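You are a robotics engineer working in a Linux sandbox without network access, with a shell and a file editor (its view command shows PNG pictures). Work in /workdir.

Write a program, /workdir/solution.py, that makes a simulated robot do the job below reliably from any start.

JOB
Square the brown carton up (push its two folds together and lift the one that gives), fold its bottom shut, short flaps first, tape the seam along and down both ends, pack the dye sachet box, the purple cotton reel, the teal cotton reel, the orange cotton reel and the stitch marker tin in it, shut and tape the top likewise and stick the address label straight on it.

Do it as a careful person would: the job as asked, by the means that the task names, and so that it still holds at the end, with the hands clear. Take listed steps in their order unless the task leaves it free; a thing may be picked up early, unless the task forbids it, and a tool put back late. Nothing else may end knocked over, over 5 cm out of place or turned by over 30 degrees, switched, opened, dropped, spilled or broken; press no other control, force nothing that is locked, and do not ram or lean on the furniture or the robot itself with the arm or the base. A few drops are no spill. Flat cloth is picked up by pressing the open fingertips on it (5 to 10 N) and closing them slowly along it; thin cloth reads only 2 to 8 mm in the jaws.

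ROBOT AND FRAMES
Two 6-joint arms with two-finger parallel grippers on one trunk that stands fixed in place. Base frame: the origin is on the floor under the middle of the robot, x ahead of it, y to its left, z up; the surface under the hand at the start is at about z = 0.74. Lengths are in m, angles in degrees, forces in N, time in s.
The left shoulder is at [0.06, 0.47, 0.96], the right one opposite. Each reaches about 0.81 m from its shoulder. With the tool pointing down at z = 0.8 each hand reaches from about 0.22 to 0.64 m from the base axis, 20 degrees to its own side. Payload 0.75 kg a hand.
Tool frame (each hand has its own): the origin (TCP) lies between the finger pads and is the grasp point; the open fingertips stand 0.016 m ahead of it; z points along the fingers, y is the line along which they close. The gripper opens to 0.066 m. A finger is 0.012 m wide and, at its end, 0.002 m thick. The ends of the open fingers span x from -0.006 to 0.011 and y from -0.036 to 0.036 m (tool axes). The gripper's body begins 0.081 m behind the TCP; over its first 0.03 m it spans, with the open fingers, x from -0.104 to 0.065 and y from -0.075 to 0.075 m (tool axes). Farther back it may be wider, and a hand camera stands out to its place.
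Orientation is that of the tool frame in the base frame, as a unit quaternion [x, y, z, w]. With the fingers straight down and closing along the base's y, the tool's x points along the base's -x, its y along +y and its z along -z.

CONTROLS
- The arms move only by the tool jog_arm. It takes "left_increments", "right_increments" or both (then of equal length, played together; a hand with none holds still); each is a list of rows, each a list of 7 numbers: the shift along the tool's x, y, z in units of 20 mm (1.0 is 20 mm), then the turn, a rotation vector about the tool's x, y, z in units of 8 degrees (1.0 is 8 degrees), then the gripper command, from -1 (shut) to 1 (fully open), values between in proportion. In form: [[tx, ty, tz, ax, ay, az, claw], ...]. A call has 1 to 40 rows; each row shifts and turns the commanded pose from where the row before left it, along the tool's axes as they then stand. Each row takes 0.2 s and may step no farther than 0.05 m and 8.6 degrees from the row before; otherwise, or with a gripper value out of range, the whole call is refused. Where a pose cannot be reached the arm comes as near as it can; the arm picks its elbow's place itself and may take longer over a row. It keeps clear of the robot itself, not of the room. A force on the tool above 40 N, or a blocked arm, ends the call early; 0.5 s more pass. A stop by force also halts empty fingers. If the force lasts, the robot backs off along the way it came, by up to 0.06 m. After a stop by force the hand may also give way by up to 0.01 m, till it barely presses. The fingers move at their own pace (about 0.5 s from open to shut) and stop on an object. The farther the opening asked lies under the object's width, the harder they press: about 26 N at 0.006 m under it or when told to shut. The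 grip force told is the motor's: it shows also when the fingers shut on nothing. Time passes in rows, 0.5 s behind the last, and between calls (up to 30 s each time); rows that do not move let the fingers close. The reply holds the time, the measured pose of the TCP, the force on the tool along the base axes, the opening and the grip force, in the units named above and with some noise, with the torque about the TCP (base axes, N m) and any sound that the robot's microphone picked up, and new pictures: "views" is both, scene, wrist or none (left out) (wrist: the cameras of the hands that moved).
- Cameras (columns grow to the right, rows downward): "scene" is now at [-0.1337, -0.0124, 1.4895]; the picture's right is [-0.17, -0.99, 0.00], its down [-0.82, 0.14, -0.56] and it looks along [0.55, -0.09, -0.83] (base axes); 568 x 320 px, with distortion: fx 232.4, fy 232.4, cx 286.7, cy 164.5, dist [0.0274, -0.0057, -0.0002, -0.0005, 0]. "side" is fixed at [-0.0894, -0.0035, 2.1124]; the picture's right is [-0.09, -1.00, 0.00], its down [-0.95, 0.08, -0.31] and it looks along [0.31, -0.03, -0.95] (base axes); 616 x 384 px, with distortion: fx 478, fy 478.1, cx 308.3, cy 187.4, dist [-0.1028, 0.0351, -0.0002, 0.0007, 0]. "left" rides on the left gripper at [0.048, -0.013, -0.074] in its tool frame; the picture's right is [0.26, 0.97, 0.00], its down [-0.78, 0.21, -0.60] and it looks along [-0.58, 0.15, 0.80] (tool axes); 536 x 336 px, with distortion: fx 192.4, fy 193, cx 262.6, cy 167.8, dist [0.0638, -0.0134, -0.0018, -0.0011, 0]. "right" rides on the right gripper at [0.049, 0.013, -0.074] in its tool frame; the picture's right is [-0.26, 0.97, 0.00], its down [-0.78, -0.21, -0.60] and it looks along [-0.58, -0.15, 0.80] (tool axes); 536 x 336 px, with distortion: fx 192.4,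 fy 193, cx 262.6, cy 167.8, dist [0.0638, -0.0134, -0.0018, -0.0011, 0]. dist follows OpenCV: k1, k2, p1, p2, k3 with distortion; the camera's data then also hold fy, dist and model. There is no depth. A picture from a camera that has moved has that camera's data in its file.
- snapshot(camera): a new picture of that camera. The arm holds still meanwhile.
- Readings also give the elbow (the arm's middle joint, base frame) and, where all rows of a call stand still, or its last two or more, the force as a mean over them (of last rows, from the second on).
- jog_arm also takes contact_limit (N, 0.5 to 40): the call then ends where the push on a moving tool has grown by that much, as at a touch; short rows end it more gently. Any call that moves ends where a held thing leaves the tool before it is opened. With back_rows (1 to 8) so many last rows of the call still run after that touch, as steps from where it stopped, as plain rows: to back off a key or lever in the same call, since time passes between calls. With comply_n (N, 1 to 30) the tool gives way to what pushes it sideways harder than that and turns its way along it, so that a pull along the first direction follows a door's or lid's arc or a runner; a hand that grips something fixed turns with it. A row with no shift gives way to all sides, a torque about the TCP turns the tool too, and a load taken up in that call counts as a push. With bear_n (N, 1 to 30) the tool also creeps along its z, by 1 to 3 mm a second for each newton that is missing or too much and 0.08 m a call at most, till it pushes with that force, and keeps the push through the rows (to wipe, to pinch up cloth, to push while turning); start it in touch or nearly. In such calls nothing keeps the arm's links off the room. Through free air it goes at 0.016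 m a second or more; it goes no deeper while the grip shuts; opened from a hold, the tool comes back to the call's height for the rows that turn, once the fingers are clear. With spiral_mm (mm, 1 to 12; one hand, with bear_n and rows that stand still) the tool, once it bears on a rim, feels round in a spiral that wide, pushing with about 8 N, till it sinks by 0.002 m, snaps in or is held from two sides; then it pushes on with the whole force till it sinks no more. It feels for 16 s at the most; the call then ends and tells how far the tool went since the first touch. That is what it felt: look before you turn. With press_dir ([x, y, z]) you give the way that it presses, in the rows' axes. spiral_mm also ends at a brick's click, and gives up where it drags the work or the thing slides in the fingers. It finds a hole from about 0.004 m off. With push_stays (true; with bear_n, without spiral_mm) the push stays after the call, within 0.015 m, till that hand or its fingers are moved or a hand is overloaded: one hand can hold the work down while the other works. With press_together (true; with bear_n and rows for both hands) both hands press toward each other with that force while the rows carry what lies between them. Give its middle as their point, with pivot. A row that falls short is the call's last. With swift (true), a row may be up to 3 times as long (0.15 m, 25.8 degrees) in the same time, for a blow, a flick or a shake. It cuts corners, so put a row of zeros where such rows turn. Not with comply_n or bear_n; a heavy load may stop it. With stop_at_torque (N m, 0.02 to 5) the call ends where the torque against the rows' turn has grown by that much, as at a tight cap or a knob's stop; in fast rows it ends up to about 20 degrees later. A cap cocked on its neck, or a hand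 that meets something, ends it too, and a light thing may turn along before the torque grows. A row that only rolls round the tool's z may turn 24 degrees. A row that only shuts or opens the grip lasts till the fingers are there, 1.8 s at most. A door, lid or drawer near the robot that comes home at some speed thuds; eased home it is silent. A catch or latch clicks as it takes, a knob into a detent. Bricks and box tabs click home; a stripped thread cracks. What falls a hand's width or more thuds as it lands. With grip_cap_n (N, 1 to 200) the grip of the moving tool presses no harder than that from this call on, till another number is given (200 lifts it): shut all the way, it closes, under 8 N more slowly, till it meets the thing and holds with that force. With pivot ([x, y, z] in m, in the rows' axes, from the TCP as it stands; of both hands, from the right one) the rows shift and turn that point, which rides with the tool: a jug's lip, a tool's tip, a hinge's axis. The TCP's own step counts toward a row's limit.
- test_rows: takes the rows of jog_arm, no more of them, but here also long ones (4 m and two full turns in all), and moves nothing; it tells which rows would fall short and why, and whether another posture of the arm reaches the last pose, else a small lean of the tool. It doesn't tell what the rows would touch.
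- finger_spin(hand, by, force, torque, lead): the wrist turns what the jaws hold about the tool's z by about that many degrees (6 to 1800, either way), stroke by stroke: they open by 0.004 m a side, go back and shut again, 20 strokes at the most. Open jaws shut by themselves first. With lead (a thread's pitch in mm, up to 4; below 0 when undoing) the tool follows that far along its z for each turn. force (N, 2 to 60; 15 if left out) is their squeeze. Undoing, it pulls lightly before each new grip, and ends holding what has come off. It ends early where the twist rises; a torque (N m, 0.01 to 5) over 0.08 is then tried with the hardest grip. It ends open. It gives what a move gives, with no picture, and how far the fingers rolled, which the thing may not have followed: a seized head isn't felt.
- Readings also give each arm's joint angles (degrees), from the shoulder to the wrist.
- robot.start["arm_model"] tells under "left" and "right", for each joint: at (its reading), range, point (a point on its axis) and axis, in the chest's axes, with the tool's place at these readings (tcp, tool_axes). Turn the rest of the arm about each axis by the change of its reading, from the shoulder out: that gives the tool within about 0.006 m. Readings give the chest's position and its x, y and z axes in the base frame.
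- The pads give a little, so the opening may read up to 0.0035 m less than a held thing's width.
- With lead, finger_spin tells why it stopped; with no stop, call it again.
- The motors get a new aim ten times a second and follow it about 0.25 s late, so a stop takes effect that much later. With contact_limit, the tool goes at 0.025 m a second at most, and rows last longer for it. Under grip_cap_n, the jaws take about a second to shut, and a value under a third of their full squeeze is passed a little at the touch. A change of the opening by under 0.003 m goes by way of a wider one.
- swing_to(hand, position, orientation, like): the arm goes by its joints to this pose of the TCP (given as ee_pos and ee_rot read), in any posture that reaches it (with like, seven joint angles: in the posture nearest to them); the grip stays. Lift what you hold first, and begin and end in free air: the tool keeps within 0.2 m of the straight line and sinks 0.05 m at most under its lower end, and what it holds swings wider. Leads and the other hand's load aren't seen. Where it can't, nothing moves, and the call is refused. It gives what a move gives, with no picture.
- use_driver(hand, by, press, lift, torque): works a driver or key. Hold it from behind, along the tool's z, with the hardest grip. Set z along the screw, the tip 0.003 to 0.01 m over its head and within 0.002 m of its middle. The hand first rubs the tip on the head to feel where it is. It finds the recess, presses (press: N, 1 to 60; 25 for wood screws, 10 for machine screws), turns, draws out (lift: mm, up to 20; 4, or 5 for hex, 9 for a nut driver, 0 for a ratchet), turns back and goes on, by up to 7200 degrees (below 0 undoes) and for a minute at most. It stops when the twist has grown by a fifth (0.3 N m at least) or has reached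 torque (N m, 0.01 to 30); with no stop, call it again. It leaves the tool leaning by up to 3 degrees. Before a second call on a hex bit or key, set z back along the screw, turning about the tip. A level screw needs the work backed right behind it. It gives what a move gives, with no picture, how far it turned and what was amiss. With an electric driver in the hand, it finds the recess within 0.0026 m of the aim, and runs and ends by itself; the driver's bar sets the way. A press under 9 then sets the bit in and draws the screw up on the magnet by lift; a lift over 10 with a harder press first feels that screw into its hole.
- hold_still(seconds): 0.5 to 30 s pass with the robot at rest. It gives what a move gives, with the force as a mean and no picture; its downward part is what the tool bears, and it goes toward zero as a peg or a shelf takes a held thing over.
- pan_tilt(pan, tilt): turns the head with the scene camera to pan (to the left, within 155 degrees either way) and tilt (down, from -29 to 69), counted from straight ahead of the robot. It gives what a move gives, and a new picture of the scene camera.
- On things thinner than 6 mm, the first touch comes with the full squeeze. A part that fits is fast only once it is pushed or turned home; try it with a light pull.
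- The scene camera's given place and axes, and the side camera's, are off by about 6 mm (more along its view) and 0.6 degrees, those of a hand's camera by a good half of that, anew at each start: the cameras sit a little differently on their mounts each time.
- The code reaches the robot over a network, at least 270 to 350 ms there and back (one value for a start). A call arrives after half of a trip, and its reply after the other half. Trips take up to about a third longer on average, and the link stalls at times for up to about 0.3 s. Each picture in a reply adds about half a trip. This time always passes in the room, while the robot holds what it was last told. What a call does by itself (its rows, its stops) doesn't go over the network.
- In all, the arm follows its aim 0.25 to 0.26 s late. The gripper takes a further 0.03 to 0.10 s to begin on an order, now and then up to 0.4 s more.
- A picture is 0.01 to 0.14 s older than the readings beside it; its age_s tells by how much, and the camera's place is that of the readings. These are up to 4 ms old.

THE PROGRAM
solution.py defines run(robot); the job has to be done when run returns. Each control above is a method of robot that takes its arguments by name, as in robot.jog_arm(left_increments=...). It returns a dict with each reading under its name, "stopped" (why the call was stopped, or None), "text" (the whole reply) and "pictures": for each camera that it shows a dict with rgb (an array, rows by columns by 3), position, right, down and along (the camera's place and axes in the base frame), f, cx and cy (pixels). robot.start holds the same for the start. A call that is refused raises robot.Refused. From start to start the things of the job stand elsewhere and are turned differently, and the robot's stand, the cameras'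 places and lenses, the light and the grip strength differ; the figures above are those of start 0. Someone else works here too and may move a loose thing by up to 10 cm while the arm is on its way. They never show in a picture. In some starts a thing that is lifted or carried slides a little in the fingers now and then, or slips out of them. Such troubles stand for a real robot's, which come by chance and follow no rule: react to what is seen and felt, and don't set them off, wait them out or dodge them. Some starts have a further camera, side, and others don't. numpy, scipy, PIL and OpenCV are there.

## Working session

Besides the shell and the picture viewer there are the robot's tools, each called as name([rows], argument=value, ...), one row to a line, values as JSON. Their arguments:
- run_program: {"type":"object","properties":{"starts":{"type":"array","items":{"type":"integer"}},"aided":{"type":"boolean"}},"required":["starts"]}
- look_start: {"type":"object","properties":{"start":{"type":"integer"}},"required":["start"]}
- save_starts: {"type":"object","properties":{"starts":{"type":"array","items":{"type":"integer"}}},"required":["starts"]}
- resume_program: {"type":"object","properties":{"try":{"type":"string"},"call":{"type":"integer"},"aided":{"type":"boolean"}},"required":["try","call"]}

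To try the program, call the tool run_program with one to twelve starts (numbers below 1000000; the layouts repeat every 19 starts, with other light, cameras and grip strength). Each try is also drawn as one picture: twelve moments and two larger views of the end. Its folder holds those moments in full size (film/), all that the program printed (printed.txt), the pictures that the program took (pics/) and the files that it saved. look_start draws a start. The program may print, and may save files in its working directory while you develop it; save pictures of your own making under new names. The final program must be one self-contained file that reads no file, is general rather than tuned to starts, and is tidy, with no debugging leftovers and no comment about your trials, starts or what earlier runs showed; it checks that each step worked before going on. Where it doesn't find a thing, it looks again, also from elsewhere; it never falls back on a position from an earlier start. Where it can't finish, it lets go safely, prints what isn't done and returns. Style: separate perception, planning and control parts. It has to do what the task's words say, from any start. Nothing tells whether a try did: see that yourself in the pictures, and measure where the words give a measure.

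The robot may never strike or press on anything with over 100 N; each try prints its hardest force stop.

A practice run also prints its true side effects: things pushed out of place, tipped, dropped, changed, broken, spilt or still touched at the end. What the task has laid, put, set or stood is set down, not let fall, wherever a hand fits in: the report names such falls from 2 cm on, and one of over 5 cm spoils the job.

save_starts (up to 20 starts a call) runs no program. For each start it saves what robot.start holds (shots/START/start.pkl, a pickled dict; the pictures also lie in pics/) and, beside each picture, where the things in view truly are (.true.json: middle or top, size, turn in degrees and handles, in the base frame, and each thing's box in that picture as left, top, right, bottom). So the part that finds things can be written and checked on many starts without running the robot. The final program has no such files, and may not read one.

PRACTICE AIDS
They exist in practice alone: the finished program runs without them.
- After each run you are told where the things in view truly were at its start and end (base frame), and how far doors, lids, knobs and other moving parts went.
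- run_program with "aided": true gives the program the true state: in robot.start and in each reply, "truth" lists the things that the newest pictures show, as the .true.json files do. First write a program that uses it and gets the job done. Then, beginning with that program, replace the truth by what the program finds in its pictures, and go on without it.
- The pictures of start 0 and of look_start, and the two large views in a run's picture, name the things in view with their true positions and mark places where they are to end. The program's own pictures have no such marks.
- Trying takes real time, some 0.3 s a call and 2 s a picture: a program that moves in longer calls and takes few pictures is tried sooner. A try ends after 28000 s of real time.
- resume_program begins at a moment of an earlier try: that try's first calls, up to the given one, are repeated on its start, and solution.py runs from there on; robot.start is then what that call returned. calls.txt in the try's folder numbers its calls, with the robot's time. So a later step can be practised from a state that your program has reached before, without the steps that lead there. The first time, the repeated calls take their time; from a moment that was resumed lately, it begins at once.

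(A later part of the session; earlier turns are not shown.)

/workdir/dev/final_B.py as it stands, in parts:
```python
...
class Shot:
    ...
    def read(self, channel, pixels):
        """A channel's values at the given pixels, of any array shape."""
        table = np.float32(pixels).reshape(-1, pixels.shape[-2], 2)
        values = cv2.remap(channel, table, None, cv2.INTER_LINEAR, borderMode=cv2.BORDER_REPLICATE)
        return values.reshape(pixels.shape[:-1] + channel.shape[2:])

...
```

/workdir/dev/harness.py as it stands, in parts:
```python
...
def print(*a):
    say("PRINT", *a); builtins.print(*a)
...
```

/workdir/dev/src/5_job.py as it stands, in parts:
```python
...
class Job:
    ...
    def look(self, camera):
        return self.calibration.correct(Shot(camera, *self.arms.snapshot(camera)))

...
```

```bash
cd /workdir; python3 - <<'E'
import cv2,numpy as np
d='/workdir/runs/120_start316/pics/'
ims=[cv2.resize(cv2.imread(d+f),(536,336)) for f in ('359_left.png','376_left.png','389_left.png','390_right.png')]
cv2.imwrite('/workdir/view/a.png',np.vstack([np.hstack(ims[:2]),np.hstack(ims[2:])]))
E
for s in 119_start305 120_start309 120_start316; do echo $s; awk '$2>150 && $2<330' runs/$s/calls.txt | tr '\n' ';' | sed 's/ s / /g; s/jog_arm/j/g; s/snapshot/P/g' | cut -c1-1200; echo; done; grep -n "def erect" -A50 dev/src/5_job.py; grep -n "def square" -A45 dev/src/5_job.py
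```

```text
119_start305
70 150.9 j;71 153.8 j;72 156.7 j;73 158.2 j;74 160.8 j;75 163.3 j;76 163.6 P;77 165.3 j;78 167.8 j;79 168.8 j;80 169.2 P;81 171.3 j;82 171.6 P;83 172.9 j;84 175.3 j;85 177.2 j;86 180.4 j;87 184.1 j;88 187.0 j;89 188.4 j;90 190.7 j;91 193.1 j;92 193.5 P;93 195.2 j;94 198.7 j;95 199.7 j;96 200.1 P;97 202.2 j;98 203.5 j;99 203.8 P;100 205.1 j;101 207.6 j;102 209.4 j;103 212.7 j;104 215.3 j;105 218.2 j;106 219.7 j;107 222.3 j;108 224.8 j;109 225.2 P;110 226.5 j;111 230.0 j;112 230.3 P;113 230.8 P;114 231.4 P;115 238.7 j;116 240.9 j;117 242.6 j;118 244.4 j;119 245.7 j;120 246.0 P;121 247.7 j;122 248.7 j;123 249.7 j;124 250.8 j;125 256.9 j;126 258.5 j;127 260.1 j;128 264.4 j;129 264.7 P;130 265.2 P;131 265.7 P;132 272.7 j;133 275.3 j;134 276.9 j;135 278.8 j;136 280.0 j;137 281.3 j;138 282.5 j;139 282.9 P;140 284.5 j;141 285.5 j;142 286.6 j;143 291.4 j;144 293.1 j;145 294.5 j;146 298.9 j;147 299.2 P;148 299.7 P;149 300.2 P;150 307.1 j;151 308.8 j;152 310.2 j;153 312.1 j;154 313.3 j;155 313.6 P;156 315.3 j;157 316.3 j;158 320.6 j;159 322.2 j;160 323.7 j;161 328.0 j;162 328.3 P;163 328.9 P;164 329.4 P;

120_start309
70 151.1 j;71 154.0 j;72 155.5 j;73 157.3 j;74 159.7 j;75 160.0 P;76 161.7 j;77 165.0 j;78 166.1 j;79 166.4 P;80 168.4 j;81 168.8 P;82 170.0 j;83 172.4 j;84 174.3 j;85 177.7 j;86 180.7 j;87 183.6 j;88 185.0 j;89 186.8 j;90 189.2 j;91 189.6 P;92 192.3 j;93 195.3 j;94 196.4 j;95 196.7 P;96 198.7 j;97 199.1 P;98 200.4 j;99 202.8 j;100 204.6 j;101 208.0 j;102 214.1 j;103 216.9 j;104 218.3 j;105 220.1 j;106 222.6 j;107 222.9 P;108 224.3 j;109 227.9 j;110 228.3 P;111 228.8 P;112 229.2 P;113 239.8 j;114 243.8 j;115 245.4 j;116 247.2 j;117 248.5 j;118 248.8 P;119 250.4 j;120 251.4 j;121 254.0 j;122 255.0 swing_to;123 256.1 swing_to;124 258.1 j;125 260.3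 j;126 261.4 j;127 265.0 j;128 266.2 j;129 272.1 j;130 272.4 P;131 272.9 P;132 273.3 P;133 278.2 j;134 279.7 j;135 280.0 P;136 280.4 P;137 280.8 P;138 289.9 j;139 293.4 j;140 295.1 j;141 296.9 j;142 297.2 P;143 298.9 j;144 300.0 j;145 301.0 j;146 306.2 j;147 308.0 j;148 309.4 j;149 315.3 j;150 315.6 P;151 316.1 P;152 316.6 P;153 324.2 j;154 325.4 j;155 327.5 j;156 328.7 j;

120_start316
72 150.1 j;73 151.5 j;74 153.3 j;75 155.7 j;76 156.0 P;77 157.6 j;78 159.8 j;79 160.8 j;80 161.1 P;81 163.1 j;82 164.2 j;83 164.6 P;84 165.7 j;85 168.1 j;86 169.9 j;87 173.2 j;88 178.1 j;89 180.8 j;90 182.2 j;91 184.0 j;92 186.4 j;93 186.7 P;94 187.9 j;95 191.4 j;96 191.7 P;97 192.1 P;98 192.5 P;99 200.6 j;100 203.7 j;101 205.3 j;102 207.1 j;103 207.4 P;104 208.9 j;105 209.9 j;106 210.9 j;107 216.2 j;108 217.8 j;109 219.2 j;110 224.5 j;111 224.8 P;112 225.2 P;113 225.6 P;114 230.3 j;115 231.6 j;116 233.4 j;117 233.7 P;118 235.0 j;119 236.0 j;120 237.0 j;121 238.3 j;122 241.5 j;123 248.6 j;124 249.7 swing_to;125 250.7 swing_to;126 252.3 j;127 254.6 j;128 259.2 j;129 262.8 j;130 263.8 j;131 268.4 j;132 268.7 P;133 269.1 P;134 269.6 P;135 273.4 j;136 274.9 j;137 275.2 P;138 275.6 P;139 276.0 P;140 280.9 j;141 282.1 j;142 284.0 j;143 284.3 P;144 285.6 j;145 286.7 j;146 287.9 j;147 288.9 j;148 293.1 j;149 301.9 j;150 304.5 j;151 310.8 j;152 311.8 j;153 316.3 j;154 316.5 P;155 317.0 P;156 317.4 P;157 324.5 j;158 325.9 j;159 327.7 j;160 328.0 P;

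432:    def erect(self):
433-        if self.carton.lying:
434-            self.square()
435-            standing = replace(standing_carton(self.stations.pack), skew=self.carton.skew)
436-            self.turn_over(standing_up(self.carton, standing), standing)
437-        if self.carton.lying:
438-            raise Failure("the carton is still lying")
439-
440-    def turn_upright(self):
441-        if self.carton.lower != SHUT:
442-            upright = replace(standing_carton(self.stations.pack, SHUT), skew=180 - self.carton.skew)
443-            self.turn_over(turning_upright(self.carton, upright), upright)
444-        if self.carton.lower != SHUT:
445-            raise Failure("the carton is still upside down")
446-
447-    def fold_short_flaps(self, place):
448-        """Folds the short flaps in, and carries the carton by them to where it is taped."""
449-        arms, rim = self.arms, self.carton.rim
450-        approach, sweep, pinch = map(short_flap_goals, short_flap_fold(rim))
451-        folded = self.carton.with_flaps(short=98)
452-        self.approach(approach)
453-        self.expect(folded)
454-        arms.move(CAREFUL, **sweep)
455-        arms.move(GENTLE, **pinch)
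456-        if not all(CARD < arms.opening(side) < 4 * CARD for side in SIDES):
457-            raise Failure("the fingers did not pinch the short flaps to their walls")
458-        self.carton, self.doubts = replace(folded, pose=place).resting(), [folded]
459-        carry, release = map(short_flap_goals, short_flap_carry(rim, self.carton.rim))
460-        arms.move(CAREFUL, **carry)
461-        arms.move(STEADY, **release)
462-        self.observe_carton()
463-
464-    def bend_long_flaps(self, goals, stages, rest):
465-        """Takes each hand through its stages, and returns the angles at which the flaps have come to rest."""
466-        approach, bend, back = ({side: goals(self.carton.rim, stages[side][part])[side] for side in SIDES}
467-                                for part in range(3))
468-        self.approach(approach)
469-        self.expect(self.carton.with_flaps(long=rest), self.carton.with_flaps(long=rest / 2))
470-        self.arms.move(GENTLE, **bend)
471-        self.arms.move(STEADY, **back)
472-        self.observe_carton()
473-        return self.carton.upper[::2]
474-
475-    def fold_long_flaps(self):
476-        angles = dict(zip(("right", "left"), self.carton.upper[::2]))
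477-        stages = {side: long_flap_fold(max(angles[side] - 12, min(angles.values()))) for side in SIDES}
478-        if min(self.bend_long_flaps(long_flap_goals, stages, 46)) < FOLDED:
479-            raise Failure("the long flaps did not stay folded")
480-
481-    def spread_long_flaps(self):
482-        if max(self.bend_long_flaps(spreading_goals, dict.fromkeys(SIDES, long_flap_spread()), SPREAD)) > -25:
397:    def square(self):
398-        """Pushes the two folds of the lying carton together, and lifts the one that gives."""
399-        self.draw_in()
400-        arms, bed = self.arms, self.carton.bed()
401-        if self.carton.skew < 74:
402-            stages = unfolding(self.carton.skew if self.carton.skew > 6 else FLAT_SKEW)
403-            approach, touch, squeeze, bend = (fold_goals(bed, part) for part in stages)
404-            self.approach(approach)
405-            self.expect(*(lying_carton(bed, skew) for skew in (82, 62, 42, 22)))
406-            arms.touch(**touch)
407-            arms.move(GENTLE, **squeeze)
408-            arms.move(GENTLE, **bend)
409-            arms.move(CAREFUL, **fold_goals(bed, FOLD_LEAVE))
410-            self.observe_carton()
411-        if not 74 <= self.carton.skew <= 106:
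412-            raise Failure("the carton did not stay square")
413-
414-    def turn_over(self, stages, turned):
415-        """Takes the carton between both hands, rolls it in the air and sets it down as turned."""
416-        approach, squeeze = map(wall_goals, stages[:2])
417-        self.approach(approach)
418-        self.expect(turned)
419-        self.arms.move(GENTLE, **squeeze)
420-        slack = max(self.arms.slack(), 0)
421-        if slack > 0.0065:
422-            raise Failure("the carton's walls gave way")
423-        carry, lower, release = (wall_goals(part, slack) for part in stages[2:])
424-        self.arms.move(STEADY, **carry)
425-        say("      slack", round(slack * 1000, 1), round(self.arms.slack() * 1000, 1))  #DEV
426-        if self.arms.slack() > 0.005:
427-            raise Failure("the carton has slipped from the fingers")
428-        self.arms.move(STEADY, **lower)
429-        self.arms.move(GENTLE, **release)
430-        self.observe_carton()
431-
432-    def erect(self):
433-        if self.carton.lying:
434-            self.square()
435-            standing = replace(standing_carton(self.stations.pack), skew=self.carton.skew)
436-            self.turn_over(standing_up(self.carton, standing), standing)
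437-        if self.carton.lying:
438-            raise Failure("the carton is still lying")
439-
440-    def turn_upright(self):
441-        if self.carton.lower != SHUT:
442-            upright = replace(standing_carton(self.stations.pack, SHUT), skew=180 - self.carton.skew)
```

View /workdir/view/a.png

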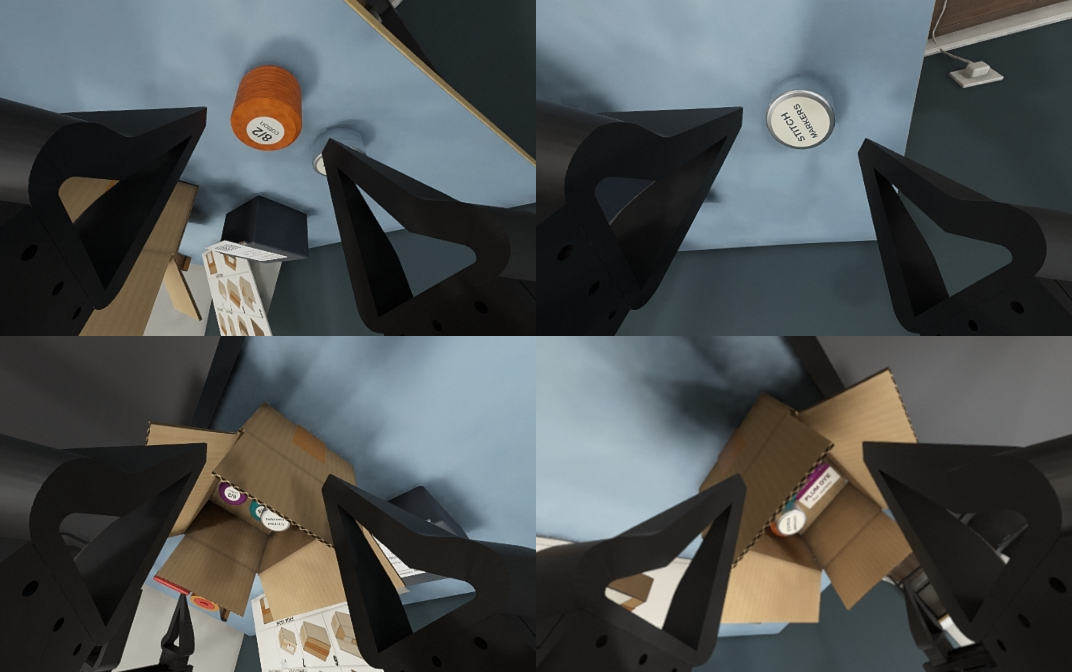

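```bash
cd /workdir; grep -l "force on the tool passed" runs/11[0-9]_*/printed.txt runs/120_*/printed.txt; grep -n -B22 -A12 "force on the tool passed" runs/118_start286/log.txt | cut -c1-260 | head -70; grep -n "def unfolding" -B28 -A32 dev/src/3_planning.py;  grep -n "def fold_goals" -A16 dev/src/3_planning.py
```

```text
runs/113_start229/printed.txt
runs/113_start230/printed.txt
runs/115_start248/printed.txt
runs/115_start252/printed.txt
runs/116_start264/printed.txt
runs/116_start266/printed.txt
runs/117_start277/printed.txt
runs/118_start286/printed.txt
runs/119_start305/printed.txt
runs/120_start309/printed.txt
runs/120_start316/printed.txt
89-132 t272 approach:2253 jog_ | r [0.309 0.074 0.786] e[2 1 3] r0.4 o0.0000
90-133 t273 approach:2253 jog_ | r [0.307 0.072 0.782] e[ 0 -1 -1] r0.2 o0.0000
91-      before in 1.0 0.0
92-135 t275 drag:2540 jog_ | r [0.307 0.073 0.77 ] e[1 0 1] r0.2 o0.0000
93-136 t276 drag:2540 jog_ | r [0.308 0.073 0.77 ] e[1 0 2] r0.5 o0.0000
94-137 t277 drag:2540 jog_ | r [0.308 0.073 0.772] e[1 0 4] r0.5 o0.0000
95-      touch r 3.2
96-138 t281 drag:2541 jog_ | r [0.289 0.066 0.778] e[-1 -1 -2] r0.2 o0.0000
97-139 t283 drag:2542 jog_ | r [0.291 0.066 0.835] e[ 1 -1 -3] r0.3 o0.0000
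98-140 t284 look_at:2394 jog_ | l [0.295 0.581 1.058] e[-5  1 -2] r0.4 | r [0.291 0.067 0.839] e[1 1 0] r0.4
99-      confirm in 1.000 around 0.00 272 1.00
100-   carton [ 0.3235 -0.039   0.7457] -92.1 2.0 [0. 0. 0. 0.]
101-    teal cotton reel None 0.3
102-146 t296 approach:2251 jog_ | l [0.331 0.164 0.815] e[ 0 -1 -2] r0.4 | r [ 0.315 -0.248  0.815] e[-1  0 -2] r0.3
103-147 t298 approach:2252 jog_ | l [0.332 0.164 0.766] e[ 1 -1  0] r0.3 | r [ 0.315 -0.248  0.764] e[-1  0 -2] r0.2
104-      before in 1.0 0.0
105-149 t300 square:2562 jog_ | l [0.331 0.165 0.757] e[ 0 -1  0] r0.4 | r [ 0.315 -0.25   0.756] e[-1 -1 -1] r0.5
106-150 t301 square:2562 jog_ | l [0.331 0.165 0.756] e[ 0 -1 -1] r0.4 | r [ 0.316 -0.25   0.756] e[ 0 -2 -1] r0.6
107-151 t302 square:2562 jog_ | l [0.331 0.165 0.758] e[ 0 -1  1] r0.3 | r [ 0.316 -0.25   0.758] e[ 0 -1  1] r0.9
108-      touch l 0.3 r 0.5
109-152 t305 square:2563 jog_ | l [0.331 0.165 0.757] e[0 0 0] r0.4 F[ 1 10  9] T0.43 | r [ 0.317 -0.217  0.759] e[0 2 0] r0.2 F[ -5 -14   2] T0.12
110-153 t312 square:2564 jog_ | l [0.34  0.188 0.758] e[  11   86 -145] r53.0 F[-4  3  1] T0.40 | r [ 0.333 -0.184  0.869] e[  11 -113  -31] r12.6 F[ 4  2 -1] T0.13
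111:    TEXT stopped in row 32 (right hand): the force on the tool passed its limit at 40 N (the readings are from after the stop); the commanded pose is now the measured one
112-154 t313 square:2564 swin | l [0.34  0.188 0.758] e[0 0 0] r0.0
113-155 t314 square:2564 swin | r [ 0.333 -0.185  0.869] e[0 0 0] r0.2
114:PRINT Trying again: stopped in row 32 (right hand): the force on the tool passed its limit at 40 N (the readings are from after the stop).
115-   @ erect:2589 square:2564 move:2074
116-156 t315 let_go:2264 jog_ | l [0.34  0.188 0.758] e[0 0 0] r0.1
117-157 t318 let_go:2268 jog_ | l [0.341 0.196 0.851] e[ 1 -1  1] r0.4
118-160 t326 look_at:2394 jog_ | l [0.3   0.581 1.061] e[0 1 1] r0.3 | r [ 0.301 -0.582  1.061] e[ 1 -2  1] r0.2
119-      confirm in 0.480 around 0.31 53 0.87
120-      confirm in 0.683 around 0.24 92 0.81
121-      confirm in 0.906 around 0.00 212 0.95
122-      confirm in 1.000 around 0.00 396 0.97
123-   carton [ 0.3373 -0.0098  0.746 ] -91.5 2.3 [0. 0. 0. 0.]
124-    orange cotton reel None 0.06
125-165 t336 look_at:2394 jog_ | l [0.281 0.168 0.971] e[ 0 -1  1] r0.3 | r [ 0.279 -0.116  0.973] e[-1  2  3] r0.4
126-      confirm in 0.999 around 0.00 280 0.89
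239-
240-SHOVE = 0.01
241-
242-
243-def fold_goals(bed, stages):
244-    """Holds the two outer folds of the lying tube.
245-
246-    A stage gives the skew, how far the lower long wall is raised about the fold that stays on the
247-    table, the left hand's tilt, the squeeze, how far each hand stays out from its fold, and how far both stay above.
248-    The left hand bears on the table, where its fingers would jam if they slid, so the right one shoves the
249-    tube against them. It stays nearly upright, or its fold would slide up the fingers.
250-    """
251-    def goal_at(end, skew, raised, tilt, force, gaps=(0.0, 0.0), lift=0.0):
252-        pivot = np.array([HALF_LENGTH - CARD, 0, CARD])
253-        folds = {-1: pivot + 2 * (HALF_LENGTH - CARD) * (sin(raised) * Z - cos(raised) * X),
254-                 1: pivot + 2 * (HALF_WIDTH - CARD) * (sin(skew - raised) * Z + cos(skew - raised) * X)}
255-        if end > 0:
256-            tilt, above = np.interp(skew, (50, 135), (14, 25)), np.interp(skew, (20, 50), (-0.003, -0.005))
257-        else:
258-            above = np.interp(tilt, (45, 85), (0, 0.005))
259-        point = folds[end] + end * gaps[end > 0] * X + (lift + above) * Z
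260-        point[2] = max(point[2], FINGER_WIDTH * sin(tilt) + lift) - FINGER_WIDTH / 2
261-        weight = (2 + 0.2 * force) * Z * (end < 0 and raised == 0 and force > 0)
262-        push = force * unit(folds[-end] - folds[end]) - weight
263-        return edge_goal(point, -end * X, tilt, push).within(bed @ shift(-SHOVE))
264-    return both(goal_at, stages)
265-
266-
267:def unfolding(skew):
268-    """The stages that come down beside the folds, touch the table, squeeze, and open the tube from a skew.
269-
270-    Card springs back, so they go well beyond square.
271-    """
272-    tilt = np.interp(skew, (20, 35, 50, 85), (14, 20, 30, 45))
273-    wide, tight = (0.0, SHOVE + 0.015), (0.0, -0.005)
274-    bend = [(10, 0, 14, 12, tight), (10, 0, 14, 19, tight), (20, 0, 14, 14), (35, 0, 20, 9), (50, 0, 30, 6),
275-            (75, 8, 50, 4), (100, 26, 75, 3), (130, 43, 90, 3), (139, 47, 90, 2)]
276-    return ([(0, 0, tilt, 0, wide, lift) for lift in (0.06, 0.009)], [(0, 0, tilt, 0, wide)],
277-            [(skew, 0, tilt, 0, wide), (skew, 0, tilt, 0, tight),
278-             (skew, 0, tilt, np.interp(skew, (20, 75), (12, 4)), tight)],
279-            [stage for stage in bend if stage[0] > skew + 5])
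280-
281-
282-FOLD_LEAVE = [(115, 24, 75, 2), (98, 4, 52, 1), (85, 0, 45, 0, (0.012, 0.012), 0.01),
283-              (85, 0, 45, 0, (0.025, 0.035), 0.06)]
284-
285-
286-def wall_goals(stages, slack=0.0):
287-    """Presses the half-open fingertips on the middles of both short walls, which are felt to lie slack farther in.
288-
289-    A stage gives the frame in the tube's middle, the hands' tilt in it, their squeeze and their gap.
290-    """
291-    def goal_at(end, frame, tilt, force, gap=0.0):
292-        goal = edge_goal(end * (HALF_LENGTH + gap - slack) * X, -end * X, tilt, -end * force * X)
293-        return replace(goal, opening=0.036).within(frame)
294-    return both(goal_at, stages)
295-
296-
297-def turning_over(start, goal, tilts, roll, force):
298-    """Takes the tube by its short walls, rolls it in the air and sets it down.
299-
243:def fold_goals(bed, stages):
244-    """Holds the two outer folds of the lying tube.
245-
246-    A stage gives the skew, how far the lower long wall is raised about the fold that stays on the
247-    table, the left hand's tilt, the squeeze, how far each hand stays out from its fold, and how far both stay above.
248-    The left hand bears on the table, where its fingers would jam if they slid, so the right one shoves the
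249-    tube against them. It stays nearly upright, or its fold would slide up the fingers.
250-    """
251-    def goal_at(end, skew, raised, tilt, force, gaps=(0.0, 0.0), lift=0.0):
252-        pivot = np.array([HALF_LENGTH - CARD, 0, CARD])
253-        folds = {-1: pivot + 2 * (HALF_LENGTH - CARD) * (sin(raised) * Z - cos(raised) * X),
254-                 1: pivot + 2 * (HALF_WIDTH - CARD) * (sin(skew - raised) * Z + cos(skew - raised) * X)}
255-        if end > 0:
256-            tilt, above = np.interp(skew, (50, 135), (14, 25)), np.interp(skew, (20, 50), (-0.003, -0.005))
257-        else:
258-            above = np.interp(tilt, (45, 85), (0, 0.005))
259-        point = folds[end] + end * gaps[end > 0] * X + (lift + above) * Z
```

```bash
cd /workdir; for r in 113_start229 113_start230 115_start248 115_start252 116_start264 116_start266 117_start277; do echo "== $r"; grep -B2 -A4 "TEXT.*force on the tool passed" runs/$r/log.txt | grep -v "swin\|PRINT" | cut -c1-230; done; echo; echo normal; grep -h "square:" runs/118_start28[789]/log.txt | cut -c1-200 | awk 'NR%7==4||NR%7==5||NR%7==6' | head -12; awk '$1>=119 && $1<=128' runs/120_start309/calls.txt; ls runs/120_start309/film runs/120_start316/film | tr '\n' ' '
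```

```text
== 113_start229
172 t344 square:2427 jog_ | l [0.338 0.17  0.757] e[1 0 0] r0.3 F[-7 17  6] T0.42 | r [ 0.332 -0.214  0.759] e[0 0 0] r0.5 F[ -7 -16   4] T0.09
173 t351 square:2428 jog_ | l [0.343 0.187 0.758] e[   6   80 -145] r55.1 F[-3  2  0] T0.21 | r [ 0.346 -0.186  0.867] e[  12 -120  -33] r13.1 F[ 6  3 -2] T0.23
    TEXT stopped in row 31 (right hand): the force on the tool passed its limit at 40 N (the readings are from after the stop); the commanded pose is now the measured one
   @ erect:2453 square:2428 move:1954
== 113_start230
348 t795 approach:2128 jog_ | r [ 0.296 -0.634  0.783] e[ 1  1 -1] r0.6
349 t797 lay_gun_anew:2537 jog_ | r [ 0.298 -0.636  0.778] e[ 2  0 22] r1.1
    TEXT stopped in row 5 (right hand): the force on the tool passed its limit at 49 N (the readings are from after the stop); the commanded pose is now the measured one
   @ return_gun:2561 lay_gun_anew:2537 touch:1986
--
376 t863 approach:2127 jog_ | r [ 0.289 -0.645  0.784] e[0 0 0] r0.4
377 t865 lay_gun_anew:2537 jog_ | r [ 0.29  -0.646  0.777] e[ 1 -1 21] r0.7
    TEXT stopped in row 5 (right hand): the force on the tool passed its limit at 49 N (the readings are from after the stop); the commanded pose is now the measured one
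EXC Failure stopped in row 5 (right hand): the force on the tool passed its limit at 49 N (the readings are from after the stop) @ persist:2104 return_gun:2561 lay_gun_anew:2537 touch:1986 move:1954 _play:2039 _recover:2051
== 115_start248
136 t283 square:2457 jog_ | l [0.35  0.171 0.757] e[-1  0  0] r0.3 F[ 1 12 10] T0.25 | r [ 0.326 -0.214  0.757] e[-1 -1 -2] r0.2 F[ -6 -17   6] T0.27
137 t290 square:2458 jog_ | l [0.362 0.192 0.761] e[  15   85 -142] r54.9 F[-3  2  3] T0.43 | r [ 0.343 -0.183  0.865] e[   7 -117  -34] r12.6 F[ 5  4 -1] T0.22
    TEXT stopped in row 31 (right hand): the force on the tool passed its limit at 40 N (the readings are from after the stop); the commanded pose is now the measured one
   @ erect:2483 square:2458 move:1984
== 115_start252
      before in 0.974 around 0.04
203 t447 fold_short_flaps:2503 jog_ | l [0.335 0.094 0.93 ] e[16 -1 23] r3.7 o0.0573 | r [ 0.314 -0.11   0.935] e[ 7  9 28] r3.9 o0.0597
    TEXT stopped in row 17 (right hand): the force on the tool passed its limit at 40 N (the readings are from after the stop); the commanded pose is now the measured one
   @ <lambda>:2118 fold_short_flaps:2503 move:1984
== 116_start264
245 t584 let_go:2233 jog_ | r [0.359 0.017 0.97 ] e[1 0 4] r0.4
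246 t587 let_go:2237 jog_ | r [0.358 0.012 1.007] e[ -1   2 -50] r3.6
    TEXT stopped in row 7 (right hand): the force on the tool passed its limit at 40 N (the readings are from after the stop) (hand on the other arm); the commanded pose is now the measured one
249 t590 let_go:2237 jog_ | r [ 0.343 -0.002  1.051] e[ -2   2 -25] r3.4
    TEXT stopped in row 5 (right hand): the force on the tool passed its limit at 40 N (the readings are from after the stop) (hand on the other arm); the commanded pose is now the measured one
252 t594 travel:2215 jog_ | l [0.359 0.017 1.126] e[  59 -563   66] r99.9
    TEXT stopped in row 5 (left hand): the force on the tool passed its limit at 40 N (the readings are from after the stop) (hand on the other arm); the commanded pose is now the measured one
   @ let_go:2242 travel:2215 travel:2059
255 t598 travel:2215 jog_ | l [0.346 0.046 1.125] e[  46 -534   65] r90.8
    TEXT stopped in row 5 (left hand): the force on the tool passed its limit at 40 N (the readings are from after the stop) (hand on the other arm); the commanded pose is now the measured one
   @ let_go:2242 travel:2215 travel:2059
258 t600 travel:2215 jog_ | l [0.333 0.063 1.123] e[  33 -517   63] r84.3
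    TEXT stopped in row 5 (left hand): the force on the tool passed its limit at 40 N (the readings are from after the stop) (hand on the other arm); the commanded pose is now the measured one
   @ let_go:2242 travel:2215 travel:2059
261 t602 travel:2215 jog_ | l [0.324 0.077 1.122] e[  24 -503   62] r78.8
    TEXT stopped in row 4 (left hand): the force on the tool passed its limit at 40 N (the readings are from after the stop) (hand on the other arm); the commanded pose is now the measured one
   @ let_go:2242 travel:2215 travel:2059
264 t605 travel:2215 jog_ | l [0.314 0.09  1.12 ] e[  14 -490   60] r74.2
    TEXT stopped in row 4 (left hand): the force on the tool passed its limit at 40 N (the readings are from after the stop) (hand on the other arm); the commanded pose is now the measured one
EXC Failure stopped in row 4 (left hand): the force on the tool passed its limit at 40 N (the readings are from after the stop) (hand on the o @ let_go:2242 travel:2215 travel:2059 _play:2133 _recover:2145
== 116_start266
479 t1079 approach:2221 jog_ | l [0.417 0.149 0.822] e[-1 -1  1] r0.3 o0.0204
480 t1089 take_label:2752 jog_ | l [0.435 0.161 0.83 ] e[ 18  11 -99] r7.7 o0.0200
    TEXT stopped in row 19 (left hand): the force on the tool passed its limit at 40 N (the readings are from after the stop); the commanded pose is now the measured one
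   @ take_label:2752 move:2050 _play:2133
--
507 t1153 approach:2221 jog_ | l [0.408 0.17  0.82 ] e[0 0 0] r0.2 o0.0204
508 t1163 take_label:2752 jog_ | l [0.423 0.183 0.844] e[ 15  13 -85] r8.4 o0.0033
    TEXT stopped in row 23 (left hand): the force on the tool passed its limit at 40 N (the readings are from after the stop); the commanded pose is now the measured one
   @ take_label:2752 move:2050 _play:2133
--
535 t1226 approach:2221 jog_ | l [0.39  0.2   0.819] e[-1  0 -1] r0.4 o0.0204
536 t1236 take_label:2752 jog_ | l [0.398 0.207 0.857] e[  8   7 -72] r8.4 o0.0033
    TEXT stopped in row 25 (left hand): the force on the tool passed its limit at 40 N (the readings are from after the stop); the commanded pose is now the measured one
EXC Failure stopped in row 25 (left hand): the force on the tool passed its limit at 40 N (the readings are from after the stop) @ take_label:2752 move:2050 _play:2133 _recover:2145
== 117_start277
200 t498 set_down:2411 jog_ | r [ 0.402 -0.61   0.791] e[ 8 -5 18] r3.2 o0.0217
201 t500 set_down:2413 jog_ | r [ 0.404 -0.61   0.788] e[10 -5 27] r3.4 o0.0217
    TEXT stopped in row 3 (right hand): the force on the tool passed its limit at 40 N (the readings are from after the stop); the commanded pose is now the measured one
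   @ tape:2712 lay_tape:2742 put_back:2421
205 t508 set_down:2411 jog_ | r [ 0.402 -0.607  0.787] e[ 8 -2 14] r2.4 o0.0217
206 t510 set_down:2413 jog_ | r [ 0.406 -0.607  0.787] e[12 -3 26] r3.3 o0.0217
    TEXT stopped in row 3 (right hand): the force on the tool passed its limit at 40 N (the readings are from after the stop); the commanded pose is now the measured one
   @ let_go:2265 put_back:2421 set_down:2413
210 t518 set_down:2411 jog_ | r [ 0.401 -0.609  0.787] e[ 7 -5 14] r2.4 o0.0217
211 t519 set_down:2413 jog_ | r [ 0.405 -0.609  0.786] e[10 -5 25] r3.4 o0.0217
    TEXT stopped in row 3 (right hand): the force on the tool passed its limit at 40 N (the readings are from after the stop); the commanded pose is now the measured one
   @ let_go:2265 put_back:2421 set_down:2413
215 t528 set_down:2411 jog_ | r [ 0.401 -0.607  0.786] e[ 7 -3 13] r2.2 o0.0217
216 t529 set_down:2413 jog_ | r [ 0.405 -0.608  0.786] e[11 -3 25] r3.0 o0.0217
    TEXT stopped in row 3 (right hand): the force on the tool passed its limit at 40 N (the readings are from after the stop); the commanded pose is now the measured one
   @ let_go:2265 put_back:2421 set_down:2413
220 t538 set_down:2411 jog_ | r [ 0.401 -0.609  0.785] e[ 6 -5 12] r2.1 o0.0217
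221 t539 set_down:2413 jog_ | r [ 0.405 -0.611  0.784] e[11 -7 23] r3.5 o0.0217
    TEXT stopped in row 3 (right hand): the force on the tool passed its limit at 40 N (the readings are from after the stop); the commanded pose is now the measured one
   @ let_go:2265 put_back:2421 set_down:2413
225 t548 set_down:2411 jog_ | r [ 0.4   -0.607  0.785] e[ 6 -2 12] r1.8 o0.0217
226 t549 set_down:2413 jog_ | r [ 0.406 -0.609  0.783] e[12 -4 22] r3.2 o0.0217
    TEXT stopped in row 3 (right hand): the force on the tool passed its limit at 40 N (the readings are from after the stop); the commanded pose is now the measured one
EXC Failure stopped in row 3 (right hand): the force on the tool passed its limit at 40 N (the readings are from after the stop) @ let_go:2265 put_back:2421 set_down:2413 move:2069 _play:2158 _recover:2170

normal
125 t263 square:2562 jog_ | r [ 0.328 -0.385  0.761] e[ 0 -1  4] r0.4
126 t266 square:2563 jog_ | l [0.322 0.03  0.757] e[1 0 0] r0.4 F[4 8 6] T0.32 | r [ 0.328 -0.354  0.759] e[0 0 0] r0.4 F[ -5 -12   4] T0.27
127 t275 square:2564 jog_ | l [0.322 0.022 0.819] e[ -1  55 -84] r25.9 F[ 2 -2 -1] T0.30 | r [ 0.326 -0.259  0.895] e[  1 -52  -5] r5.7 F[-1 -4  0] T0.24
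153 t326 square:2562 jog_ | l [ 0.32  -0.078  0.757] e[0 2 0] r0.2 | r [ 0.324 -0.495  0.759] e[-1 -1  2] r0.2
154 t327 square:2562 jog_ | l [ 0.32  -0.078  0.76 ] e[0 2 3] r0.3
155 t330 square:2563 jog_ | l [ 0.32  -0.079  0.757] e[0 1 0] r0.5 F[1 6 9] T0.36 | r [ 0.326 -0.463  0.761] e[1 1 2] r0.5 F[  6 -13  -7] T0.20
137 t294 square:2562 jog_ | l [ 0.337 -0.04   0.756] e[ 0  1 -1] r0.5 | r [ 0.333 -0.456  0.757] e[ 0 -1  0] r0.3
138 t295 square:2562 jog_ | l [ 0.337 -0.04   0.759] e[0 1 1] r0.5 | r [ 0.333 -0.457  0.759] e[ 0 -1  2] r0.7
139 t299 square:2563 jog_ | l [ 0.337 -0.041  0.757] e[ 0 -1  0] r0.5 F[2 7 9] T0.59 | r [ 0.334 -0.42   0.761] e[1 5 2] r0.5 F[ 4 -8 -6] T0.15
119 250.4 s jog_arm
120 251.4 s jog_arm
121 254.0 s jog_arm
122 255.0 s swing_to
123 256.1 s swing_to
124 258.1 s jog_arm
125 260.3 s jog_arm
126 261.4 s jog_arm
127 265.0 s jog_arm
128 266.2 s jog_arm
runs/120_start309/film: 00_0s.png 01_68s.png 02_174s.png 03_297s.png 04_457s.png 05_589s.png 06_722s.png 07_913s.png 08_1023s.png 09_1111s.png 10_1192s.png 11_1260s.png  runs/120_start316/film: 00_0s.png 01_75s.png 02_144s.png 03_263s.png 04_402s.png 05_521s.png 06_614s.png 07_735s.png 08_867s.png 09_1027s.png 10_1092s.png 11_1158s.png 
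```

```bash
cd /workdir; grep -n "BASE_PLATE *=\|PEDESTALS *=" -A2 dev/src/*.py; for r in 118_start286 115_start248 113_start229; do echo == $r; grep -n "^   carton \[\|square:.* F\[\|TEXT" runs/$r/log.txt | head -14 | cut -c1-190; done; echo; for d in runs/11[678]_*; do python3 - $d <<'E'
import sys,re
L=open(sys.argv[1]+'/log.txt').read().split('\n'); car=None; out=[]
for i,l in enumerate(L):
    if l.startswith('   carton ['): car=l[10:45]
    if re.search(r'square:\d+ jog.*F\[',l) and 'r2' in l.split('|')[1] and re.search(r'\] r2\d\.',l): out.append(car+' '+' '.join(re.findall(r'[eF]\[[^]]*\]',l)))
print(sys.argv[1][5:],*out[:1])
E
done; grep -n "def draw_in" -A22 dev/src/5_job.py
```

```text
dev/src/1_geometry.py:278:BASE_PLATE = block(shift(0, 0, 0.755), (0.362, 1.4, 0.075))
dev/src/1_geometry.py:279:PEDESTALS = [Drum(shift(*SHOULDER[side][:2], 0.86), np.array([0.115, 0.115, 0.055])) for side in SIDES]
dev/src/1_geometry.py-280-
dev/src/1_geometry.py-281-
== 118_start286
71:   carton [ 0.3015 -0.119   0.746 ] -99.5 2.3 [0. 0. 0. 0.]
85:   carton [ 0.3372 -0.0334  0.7458] -95.3 2.1 [0. 0. 0. 0.]
100:   carton [ 0.3235 -0.039   0.7457] -92.1 2.0 [0. 0. 0. 0.]
109:152 t305 square:2563 jog_ | l [0.331 0.165 0.757] e[0 0 0] r0.4 F[ 1 10  9] T0.43 | r [ 0.317 -0.217  0.759] e[0 2 0] r0.2 F[ -5 -14   2] T0.12
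110:153 t312 square:2564 jog_ | l [0.34  0.188 0.758] e[  11   86 -145] r53.0 F[-4  3  1] T0.40 | r [ 0.333 -0.184  0.869] e[  11 -113  -31] r12.6 F[ 4  2 -1] T0.13
111:    TEXT stopped in row 32 (right hand): the force on the tool passed its limit at 40 N (the readings are from after the stop); the commanded pose is now the measured one
123:   carton [ 0.3373 -0.0098  0.746 ] -91.5 2.3 [0. 0. 0. 0.]
127:   carton [ 0.3375 -0.0099  0.7459] -91.5 2.2 [0. 0. 0. 0.]
144:   carton [ 0.3351 -0.0382  0.7454] -90.0 1.8 [0. 0. 0. 0.]
153:197 t389 square:2563 jog_ | l [0.337 0.166 0.757] e[1 0 0] r0.4 F[ 2 10  6] T0.19 | r [ 0.334 -0.216  0.76 ] e[-1  2  1] r0.2 F[ -4 -14   5] T0.36
154:198 t398 square:2564 jog_ | l [0.336 0.162 0.813] e[  1  60 -90] r26.5 F[-1  6  3] T0.36 | r [ 0.339 -0.124  0.899] e[  4 -54  -1] r5.6 F[-4 -9 10] T0.52
155:199 t403 square:2564 jog_ | l [0.338 0.11  0.896] e[ 3  7 -6] r1.3 F[ -2  13 -12] T0.68 | r [ 0.341 -0.076  0.908] e[ 6 -6  8] r1.4 F[-10 -23  13] T0.59
159:   carton [0.3333 0.0341 0.8169] -90.0 80.0 [0. 0. 0. 0.]
171:   carton [ 0.3003 -0.011   0.8665] -90.7 92.2 [ 0.  0. -1.  1.]
== 115_start248
71:   carton [ 0.3039 -0.1176  0.7458] -99.0 2.1 [0. 0. 0. 0.]
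83:   carton [ 0.3382 -0.0337  0.7458] -93.6 2.2 [0. 0. 0. 0.]
93:136 t283 square:2457 jog_ | l [0.35  0.171 0.757] e[-1  0  0] r0.3 F[ 1 12 10] T0.25 | r [ 0.326 -0.214  0.757] e[-1 -1 -2] r0.2 F[ -6 -17   6] T0.27
94:137 t290 square:2458 jog_ | l [0.362 0.192 0.761] e[  15   85 -142] r54.9 F[-3  2  3] T0.43 | r [ 0.343 -0.183  0.865] e[   7 -117  -34] r12.6 F[ 5  4 -1] T0.22
95:    TEXT stopped in row 31 (right hand): the force on the tool passed its limit at 40 N (the readings are from after the stop); the commanded pose is now the measured one
107:   carton [ 0.354  -0.0054  0.7463] -93.7 2.5 [0. 0. 0. 0.]
111:   carton [ 0.3538 -0.005   0.7462] -93.7 2.4 [0. 0. 0. 0.]
127:   carton [ 0.3309 -0.0397  0.7457] -91.4 2.1 [0. 0. 0. 0.]
136:180 t368 square:2457 jog_ | l [0.337 0.166 0.757] e[1 1 0] r0.2 F[ 1 12  7] T0.28 | r [ 0.328 -0.219  0.76 ] e[1 0 0] r0.4 F[ -3 -14   2] T0.21
137:181 t377 square:2458 jog_ | l [0.337 0.158 0.813] e[  3  57 -90] r26.5 F[1 2 3] T0.36 | r [ 0.331 -0.123  0.895] e[  0 -52  -5] r5.8 F[-2 -6  2] T0.36
138:182 t382 square:2458 jog_ | l [0.34  0.108 0.904] e[6 7 1] r0.9 F[-2 11 -7] T0.50 | r [ 0.337 -0.081  0.897] e[ 7 -9 -3] r1.1 F[ -8 -17  -1] T0.24
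142:   carton [0.3304 0.0321 0.8173] -90.9 82.0 [0. 0. 0. 0.]
154:   carton [0.3113 0.0009 0.8665] -89.3 89.6 [ 1.  0. -0.  0.]
168:   carton [ 0.3343 -0.1065  0.8665] -41.3 88.5 [-0. 98. -0. 98.]
== 113_start229
72:   carton [ 0.3033 -0.1188  0.7456] -99.2 2.0 [0. 0. 0. 0.]
87:   carton [ 0.3378 -0.0312  0.7457] -99.2 2.0 [0. 0. 0. 0.]
99:   carton [ 0.3158 -0.0375  0.7458] -91.9 2.1 [0. 0. 0. 0.]
111:   carton [ 0.3345 -0.0346  0.7456] -90.7 2.0 [0. 0. 0. 0.]
123:172 t344 square:2427 jog_ | l [0.338 0.17  0.757] e[1 0 0] r0.3 F[-7 17  6] T0.42 | r [ 0.332 -0.214  0.759] e[0 0 0] r0.5 F[ -7 -16   4] T0.09
124:173 t351 square:2428 jog_ | l [0.343 0.187 0.758] e[   6   80 -145] r55.1 F[-3  2  0] T0.21 | r [ 0.346 -0.186  0.867] e[  12 -120  -33] r13.1 F[ 6  3 -2] T0.23
125:    TEXT stopped in row 31 (right hand): the force on the tool passed its limit at 40 N (the readings are from after the stop); the commanded pose is now the measured one
136:   carton [ 0.3292 -0.0138  0.7645] -89.6 16.7 [0. 0. 0. 0.]
140:   carton [ 0.343  -0.0154  0.7543] -89.1 8.7 [0. 0. 0. 0.]
156:   carton [ 0.3335 -0.0388  0.7466] -89.8 2.8 [0. 0. 0. 0.]
165:216 t427 square:2427 jog_ | l [0.334 0.168 0.757] e[1 2 0] r0.2 F[ 0 13  8] T0.25 | r [ 0.334 -0.217  0.76 ] e[0 1 1] r0.4 F[ -4 -14   6] T0.36
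166:217 t436 square:2428 jog_ | l [0.333 0.16  0.813] e[  0  57 -90] r26.5 F[1 1 2] T0.33 | r [ 0.334 -0.121  0.895] e[  0 -51  -5] r5.9 F[-3 -7  2] T0.20
167:218 t441 square:2428 jog_ | l [0.339 0.109 0.903] e[6 7 0] r1.0 F[-4 12 -6] T0.55 | r [ 0.343 -0.08   0.896] e[ 9 -9 -3] r0.9 F[ -8 -17   0] T0.24
171:   carton [0.3325 0.0211 0.8172] -90.0 81.8 [0. 0. 0. 0.]

116_start252 [ 0.3231 -0.2855  0.7459] -90.4 2.2 e[  4  56 -84] F[ 4 -2 -6] e[  4 -55  -1] F[-1 -6  6]
116_start256 [ 0.3425 -0.1184  0.7455] -90.3 1.9 e[  2  57 -89] F[1 2 4] e[  1 -52  -2] F[-4 -8  5]
116_start259 [ 0.3326 -0.1935  0.7458] -92.9 2.1 e[  4  55 -86] F[ 5 -2 -4] e[ -1 -52  -5] F[-1 -5  0]
116_start260 [ 0.3241 -0.2865  0.7458] -88.9 2.1 e[  0  54 -83] F[ 6 -6 -9] e[  4 -55  -4] F[ 0 -4  2]
116_start264 [ 0.4078 -0.2256  0.7454] -90.0 1.8 e[ -2  55 -84] F[ 8 -4 -8] e[  3 -54  -2] F[ 0 -4 -2]
116_start265 [ 0.3328 -0.1758  0.746 ] -91.6 2.3 e[  1  54 -84] F[ 4 -2 -2] e[ -2 -51  -4] F[-3 -4  1]
116_start266 [ 0.3948 -0.2361  0.7457] -93.2 2.1 e[  4  57 -87] F[ 8 -4 -7] e[ -1 -54  -3] F[-1 -5  1]
116_start267 [ 0.336  -0.0354  0.7457] -90.2 2.1 e[ -1  56 -89] F[-2  2  3] e[  1 -53  -5] F[-5 -7  3]
116_start268 [ 0.3267 -0.1753  0.7454] -92.4 1.9 e[  3  55 -86] F[ 4 -2 -3] e[ -1 -52  -3] F[-6 -5  0]
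116_start270 [ 0.3315 -0.2436  0.7461] -91.6 2.4 e[  2  55 -84] F[ 6 -4 -6] e[  1 -54  -4] F[ 0 -3 -2]
116_start273 [ 0.3663 -0.1889  0.7457] -87.1 2.1 e[ -2  58 -86] F[ 4  0 -4] e[  6 -53  -2] F[-2 -5  1]
116_start274 [ 0.3383 -0.1047  0.7455] -91.3 1.9 e[  1  57 -93] F[2 1 2] e[ -1 -52  -7] F[-4 -6  4]
117_start275 [ 0.3424 -0.1183  0.7457] -90.5 2.0 e[  0  56 -88] F[0 1 3] e[ -1 -51  -3] F[-5 -6  2]
117_start276 [ 0.3555 -0.253   0.7456] -90.0 2.0 e[  1  53 -78] F[ 6 -6 -8] e[  0 -50  -5] F[ 2 -2 -2]
117_start277 [ 0.3426 -0.2443  0.7457] -89.6 2.1 e[  2  58 -84] F[ 5  0 -6] e[  3 -55  -3] F[-2 -4  0]
117_start278 [ 0.3401 -0.1955  0.7457] -92.5 2.1 e[  2  55 -85] F[ 4 -2 -3] e[ -3 -52  -4] F[-5 -6  0]
117_start279 [ 0.3241 -0.2842  0.7458] -90.2 2.2 e[ -2  54 -85] F[ 6 -6 -9] e[  2 -54  -4] F[-1 -4  0]
117_start280 [ 0.3424 -0.1514  0.7456] -90.7 2.0 e[  2  59 -90] F[2 2 3] e[  1 -54  -2] F[-2 -6  2]
117_start281 [ 0.4009 -0.1021  0.7455] -89.7 1.9 e[ -4  55 -91] F[3 1 0] e[ -1 -48  -3] F[-6 -4  4]
117_start282 [ 0.3447 -0.276   0.7455] -89.6 1.9 e[  5  58 -87] F[ 6  0 -6] e[  3 -55  -2] F[-1 -6  3]
117_start283 [ 0.386  -0.2255  0.7457] -86.1 2.1 e[ -3  57 -86] F[ 6 -3 -7] e[  6 -53  -2] F[ 4 -3 -1]
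117_start284 [ 0.3338 -0.1838  0.7458] -90.7 2.2 e[  0  54 -84] F[ 4 -4 -4] e[ -1 -51  -3] F[-4 -5  0]
117_start285 [ 0.3838 -0.2341  0.7455] -90.9 1.9 e[  3  57 -88] F[ 8 -5 -9] e[  0 -53  -3] F[ 2 -2 -2]
117_start286 [ 0.3338 -0.0356  0.7456] -90.9 2.0 e[  4  60 -91] F[2 3 2] e[  1 -51  -5] F[-4 -7  5]
118_start277 [ 0.3352 -0.2438  0.7457] -89.4 2.1 e[  3  58 -85] F[ 5  0 -6] e[  3 -53  -3] F[ 2 -4  4]
118_start280 [ 0.3468 -0.1532  0.7457] -89.5 2.1 e[ -4  55 -88] F[ 4 -2 -2] e[ -1 -51  -3] F[-7 -6  1]
118_start286 [ 0.3351 -0.0382  0.7454] -90.0 1.8 e[  1  60 -90] F[-1  6  3] e[  4 -54  -1] F[-4 -9 10]
118_start287 [ 0.3245 -0.1743  0.7454] -89.1 1.8 e[ -1  55 -84] F[ 2 -2 -1] e[  1 -52  -5] F[-1 -4  0]
118_start288 [ 0.3228 -0.2844  0.7457] -89.3 2.1 e[  4  59 -84] F[ 6 -3 -6] e[  3 -55  -3] F[-2 -5  3]
118_start289 [ 0.3349 -0.2455  0.746 ] -90.5 2.3 e[  0  57 -88] F[ 6 -6 -8] e[  1 -52  -5] F[-1 -2 -4]
118_start290 [ 0.3332 -0.2807  0.7461] -88.0 2.4 e[  0  57 -85] F[ 5 -6 -8] e[  4 -52  -2] F[-3 -4 -1]
118_start291 [ 0.3255 -0.2373  0.7455] -90.5 1.9 e[  6  58 -86] F[ 5  0 -4] e[  2 -54  -3] F[-3 -5  0]
118_start292 [ 0.3716 -0.1839  0.7454] -91.6 1.9 e[  0  56 -88] F[ 6 -5 -6] e[  0 -50  -3] F[-6 -5  1]
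118_start293 [ 0.336  -0.1047  0.7454] -91.7 1.9 e[  2  58 -91] F[2 3 3] e[  0 -52  -2] F[-3 -8  9]
118_start294 [ 0.3427 -0.1185  0.7456] -90.2 2.0 e[  0  57 -90] F[1 0 4] e[ -1 -53  -4] F[-6 -6  0]
118_start295 [ 0.3573 -0.2549  0.7458] -91.9 2.1 e[  5  59 -85] F[ 6  0 -7] e[  1 -54  -3] F[-3 -5  3]
385:    def draw_in(self):
386-        """Draws the flat carton to where there is room to square it."""
387-        self.observe_carton()
388-        for _ in range(5):
389-            bed, middle = self.carton.bed(), shift(HALF_WIDTH, 0, FLAT_HEIGHT)
390-            distance, angle = apart(bed, self.stations.bed)
391-            there = distance < 0.01 and angle < 4 and squaring_sweep().room(bed, [BASE_PLATE]) > 0.01
392-            if there or self.carton.skew > 10:
393-                return
394-            self.drag(*flat_pull(bed @ middle, self.stations.bed @ middle), 0.0)
395-        raise Failure("the flat carton does not follow the fingers")
396-
397-    def square(self):
398-        """Pushes the two folds of the lying carton together, and lifts the one that gives."""
399-        self.draw_in()
400-        arms, bed = self.arms, self.carton.bed()
401-        if self.carton.skew < 74:
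402-            stages = unfolding(self.carton.skew if self.carton.skew > 6 else FLAT_SKEW)
403-            approach, touch, squeeze, bend = (fold_goals(bed, part) for part in stages)
404-            self.approach(approach)
405-            self.expect(*(lying_carton(bed, skew) for skew in (82, 62, 42, 22)))
406-            arms.touch(**touch)
407-            arms.move(GENTLE, **squeeze)
```

```bash
cd /workdir; python3 - <<'E'
import pickle,json,numpy as np
d=pickle.load(open('runs/118_start286/log.pkl','rb')); L={e['n']:e for e in d['log']}
e=L[153]; print(e.keys())
kw=[v for k,v in e.items() if isinstance(v,dict) and 'left_increments' in v][0]
print({k:(np.shape(v) if 'incr' in k else v) for k,v in kw.items()})
for n in (152,197): print(n,{k:np.round(v,1).tolist() for k,v in L[n]['r'].items() if 'joint' in k})
src='''import numpy as np
L=%s
R=%s
def run(robot):
    def tell(r):
        print(r["stopped"], *(np.round(r[h+k],3) for h in ("left","right") for k in ("_ee_pos","_wrist_force")))
    a=0
    for b in (16,22,25,28,30,32,34):
        r=robot.jog_arm(left_increments=L[a:b],right_increments=R[a:b],views="both"); print(b,end=" "); tell(r); a=b
        if r["stopped"]: break
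'''%(np.round(kw['left_increments'],5).tolist(),np.round(kw['right_increments'],5).tolist())
open('solution.py','w').write(src)
E
grep -n "^15[0-4] " runs/118_start286/calls.txt; cat runs/118_start286/printed.txt | head
```

```text
dict_keys(['n', 'name', 'where', 'r', 'pics', 'cal', 'goal'])
150:150 300.6 s jog_arm
151:151 301.6 s jog_arm
152:152 304.7 s jog_arm
153:153 311.8 s jog_arm
154:154 312.8 s swing_to
Trying again: stopped in row 32 (right hand): the force on the tool passed its limit at 40 N (the readings are from after the stop).
Trying again: the stitch marker tin is not where it was.Traceback (most recent call last):
  File "<stdin>", line 4, in <module>
IndexError: list index out of range
```

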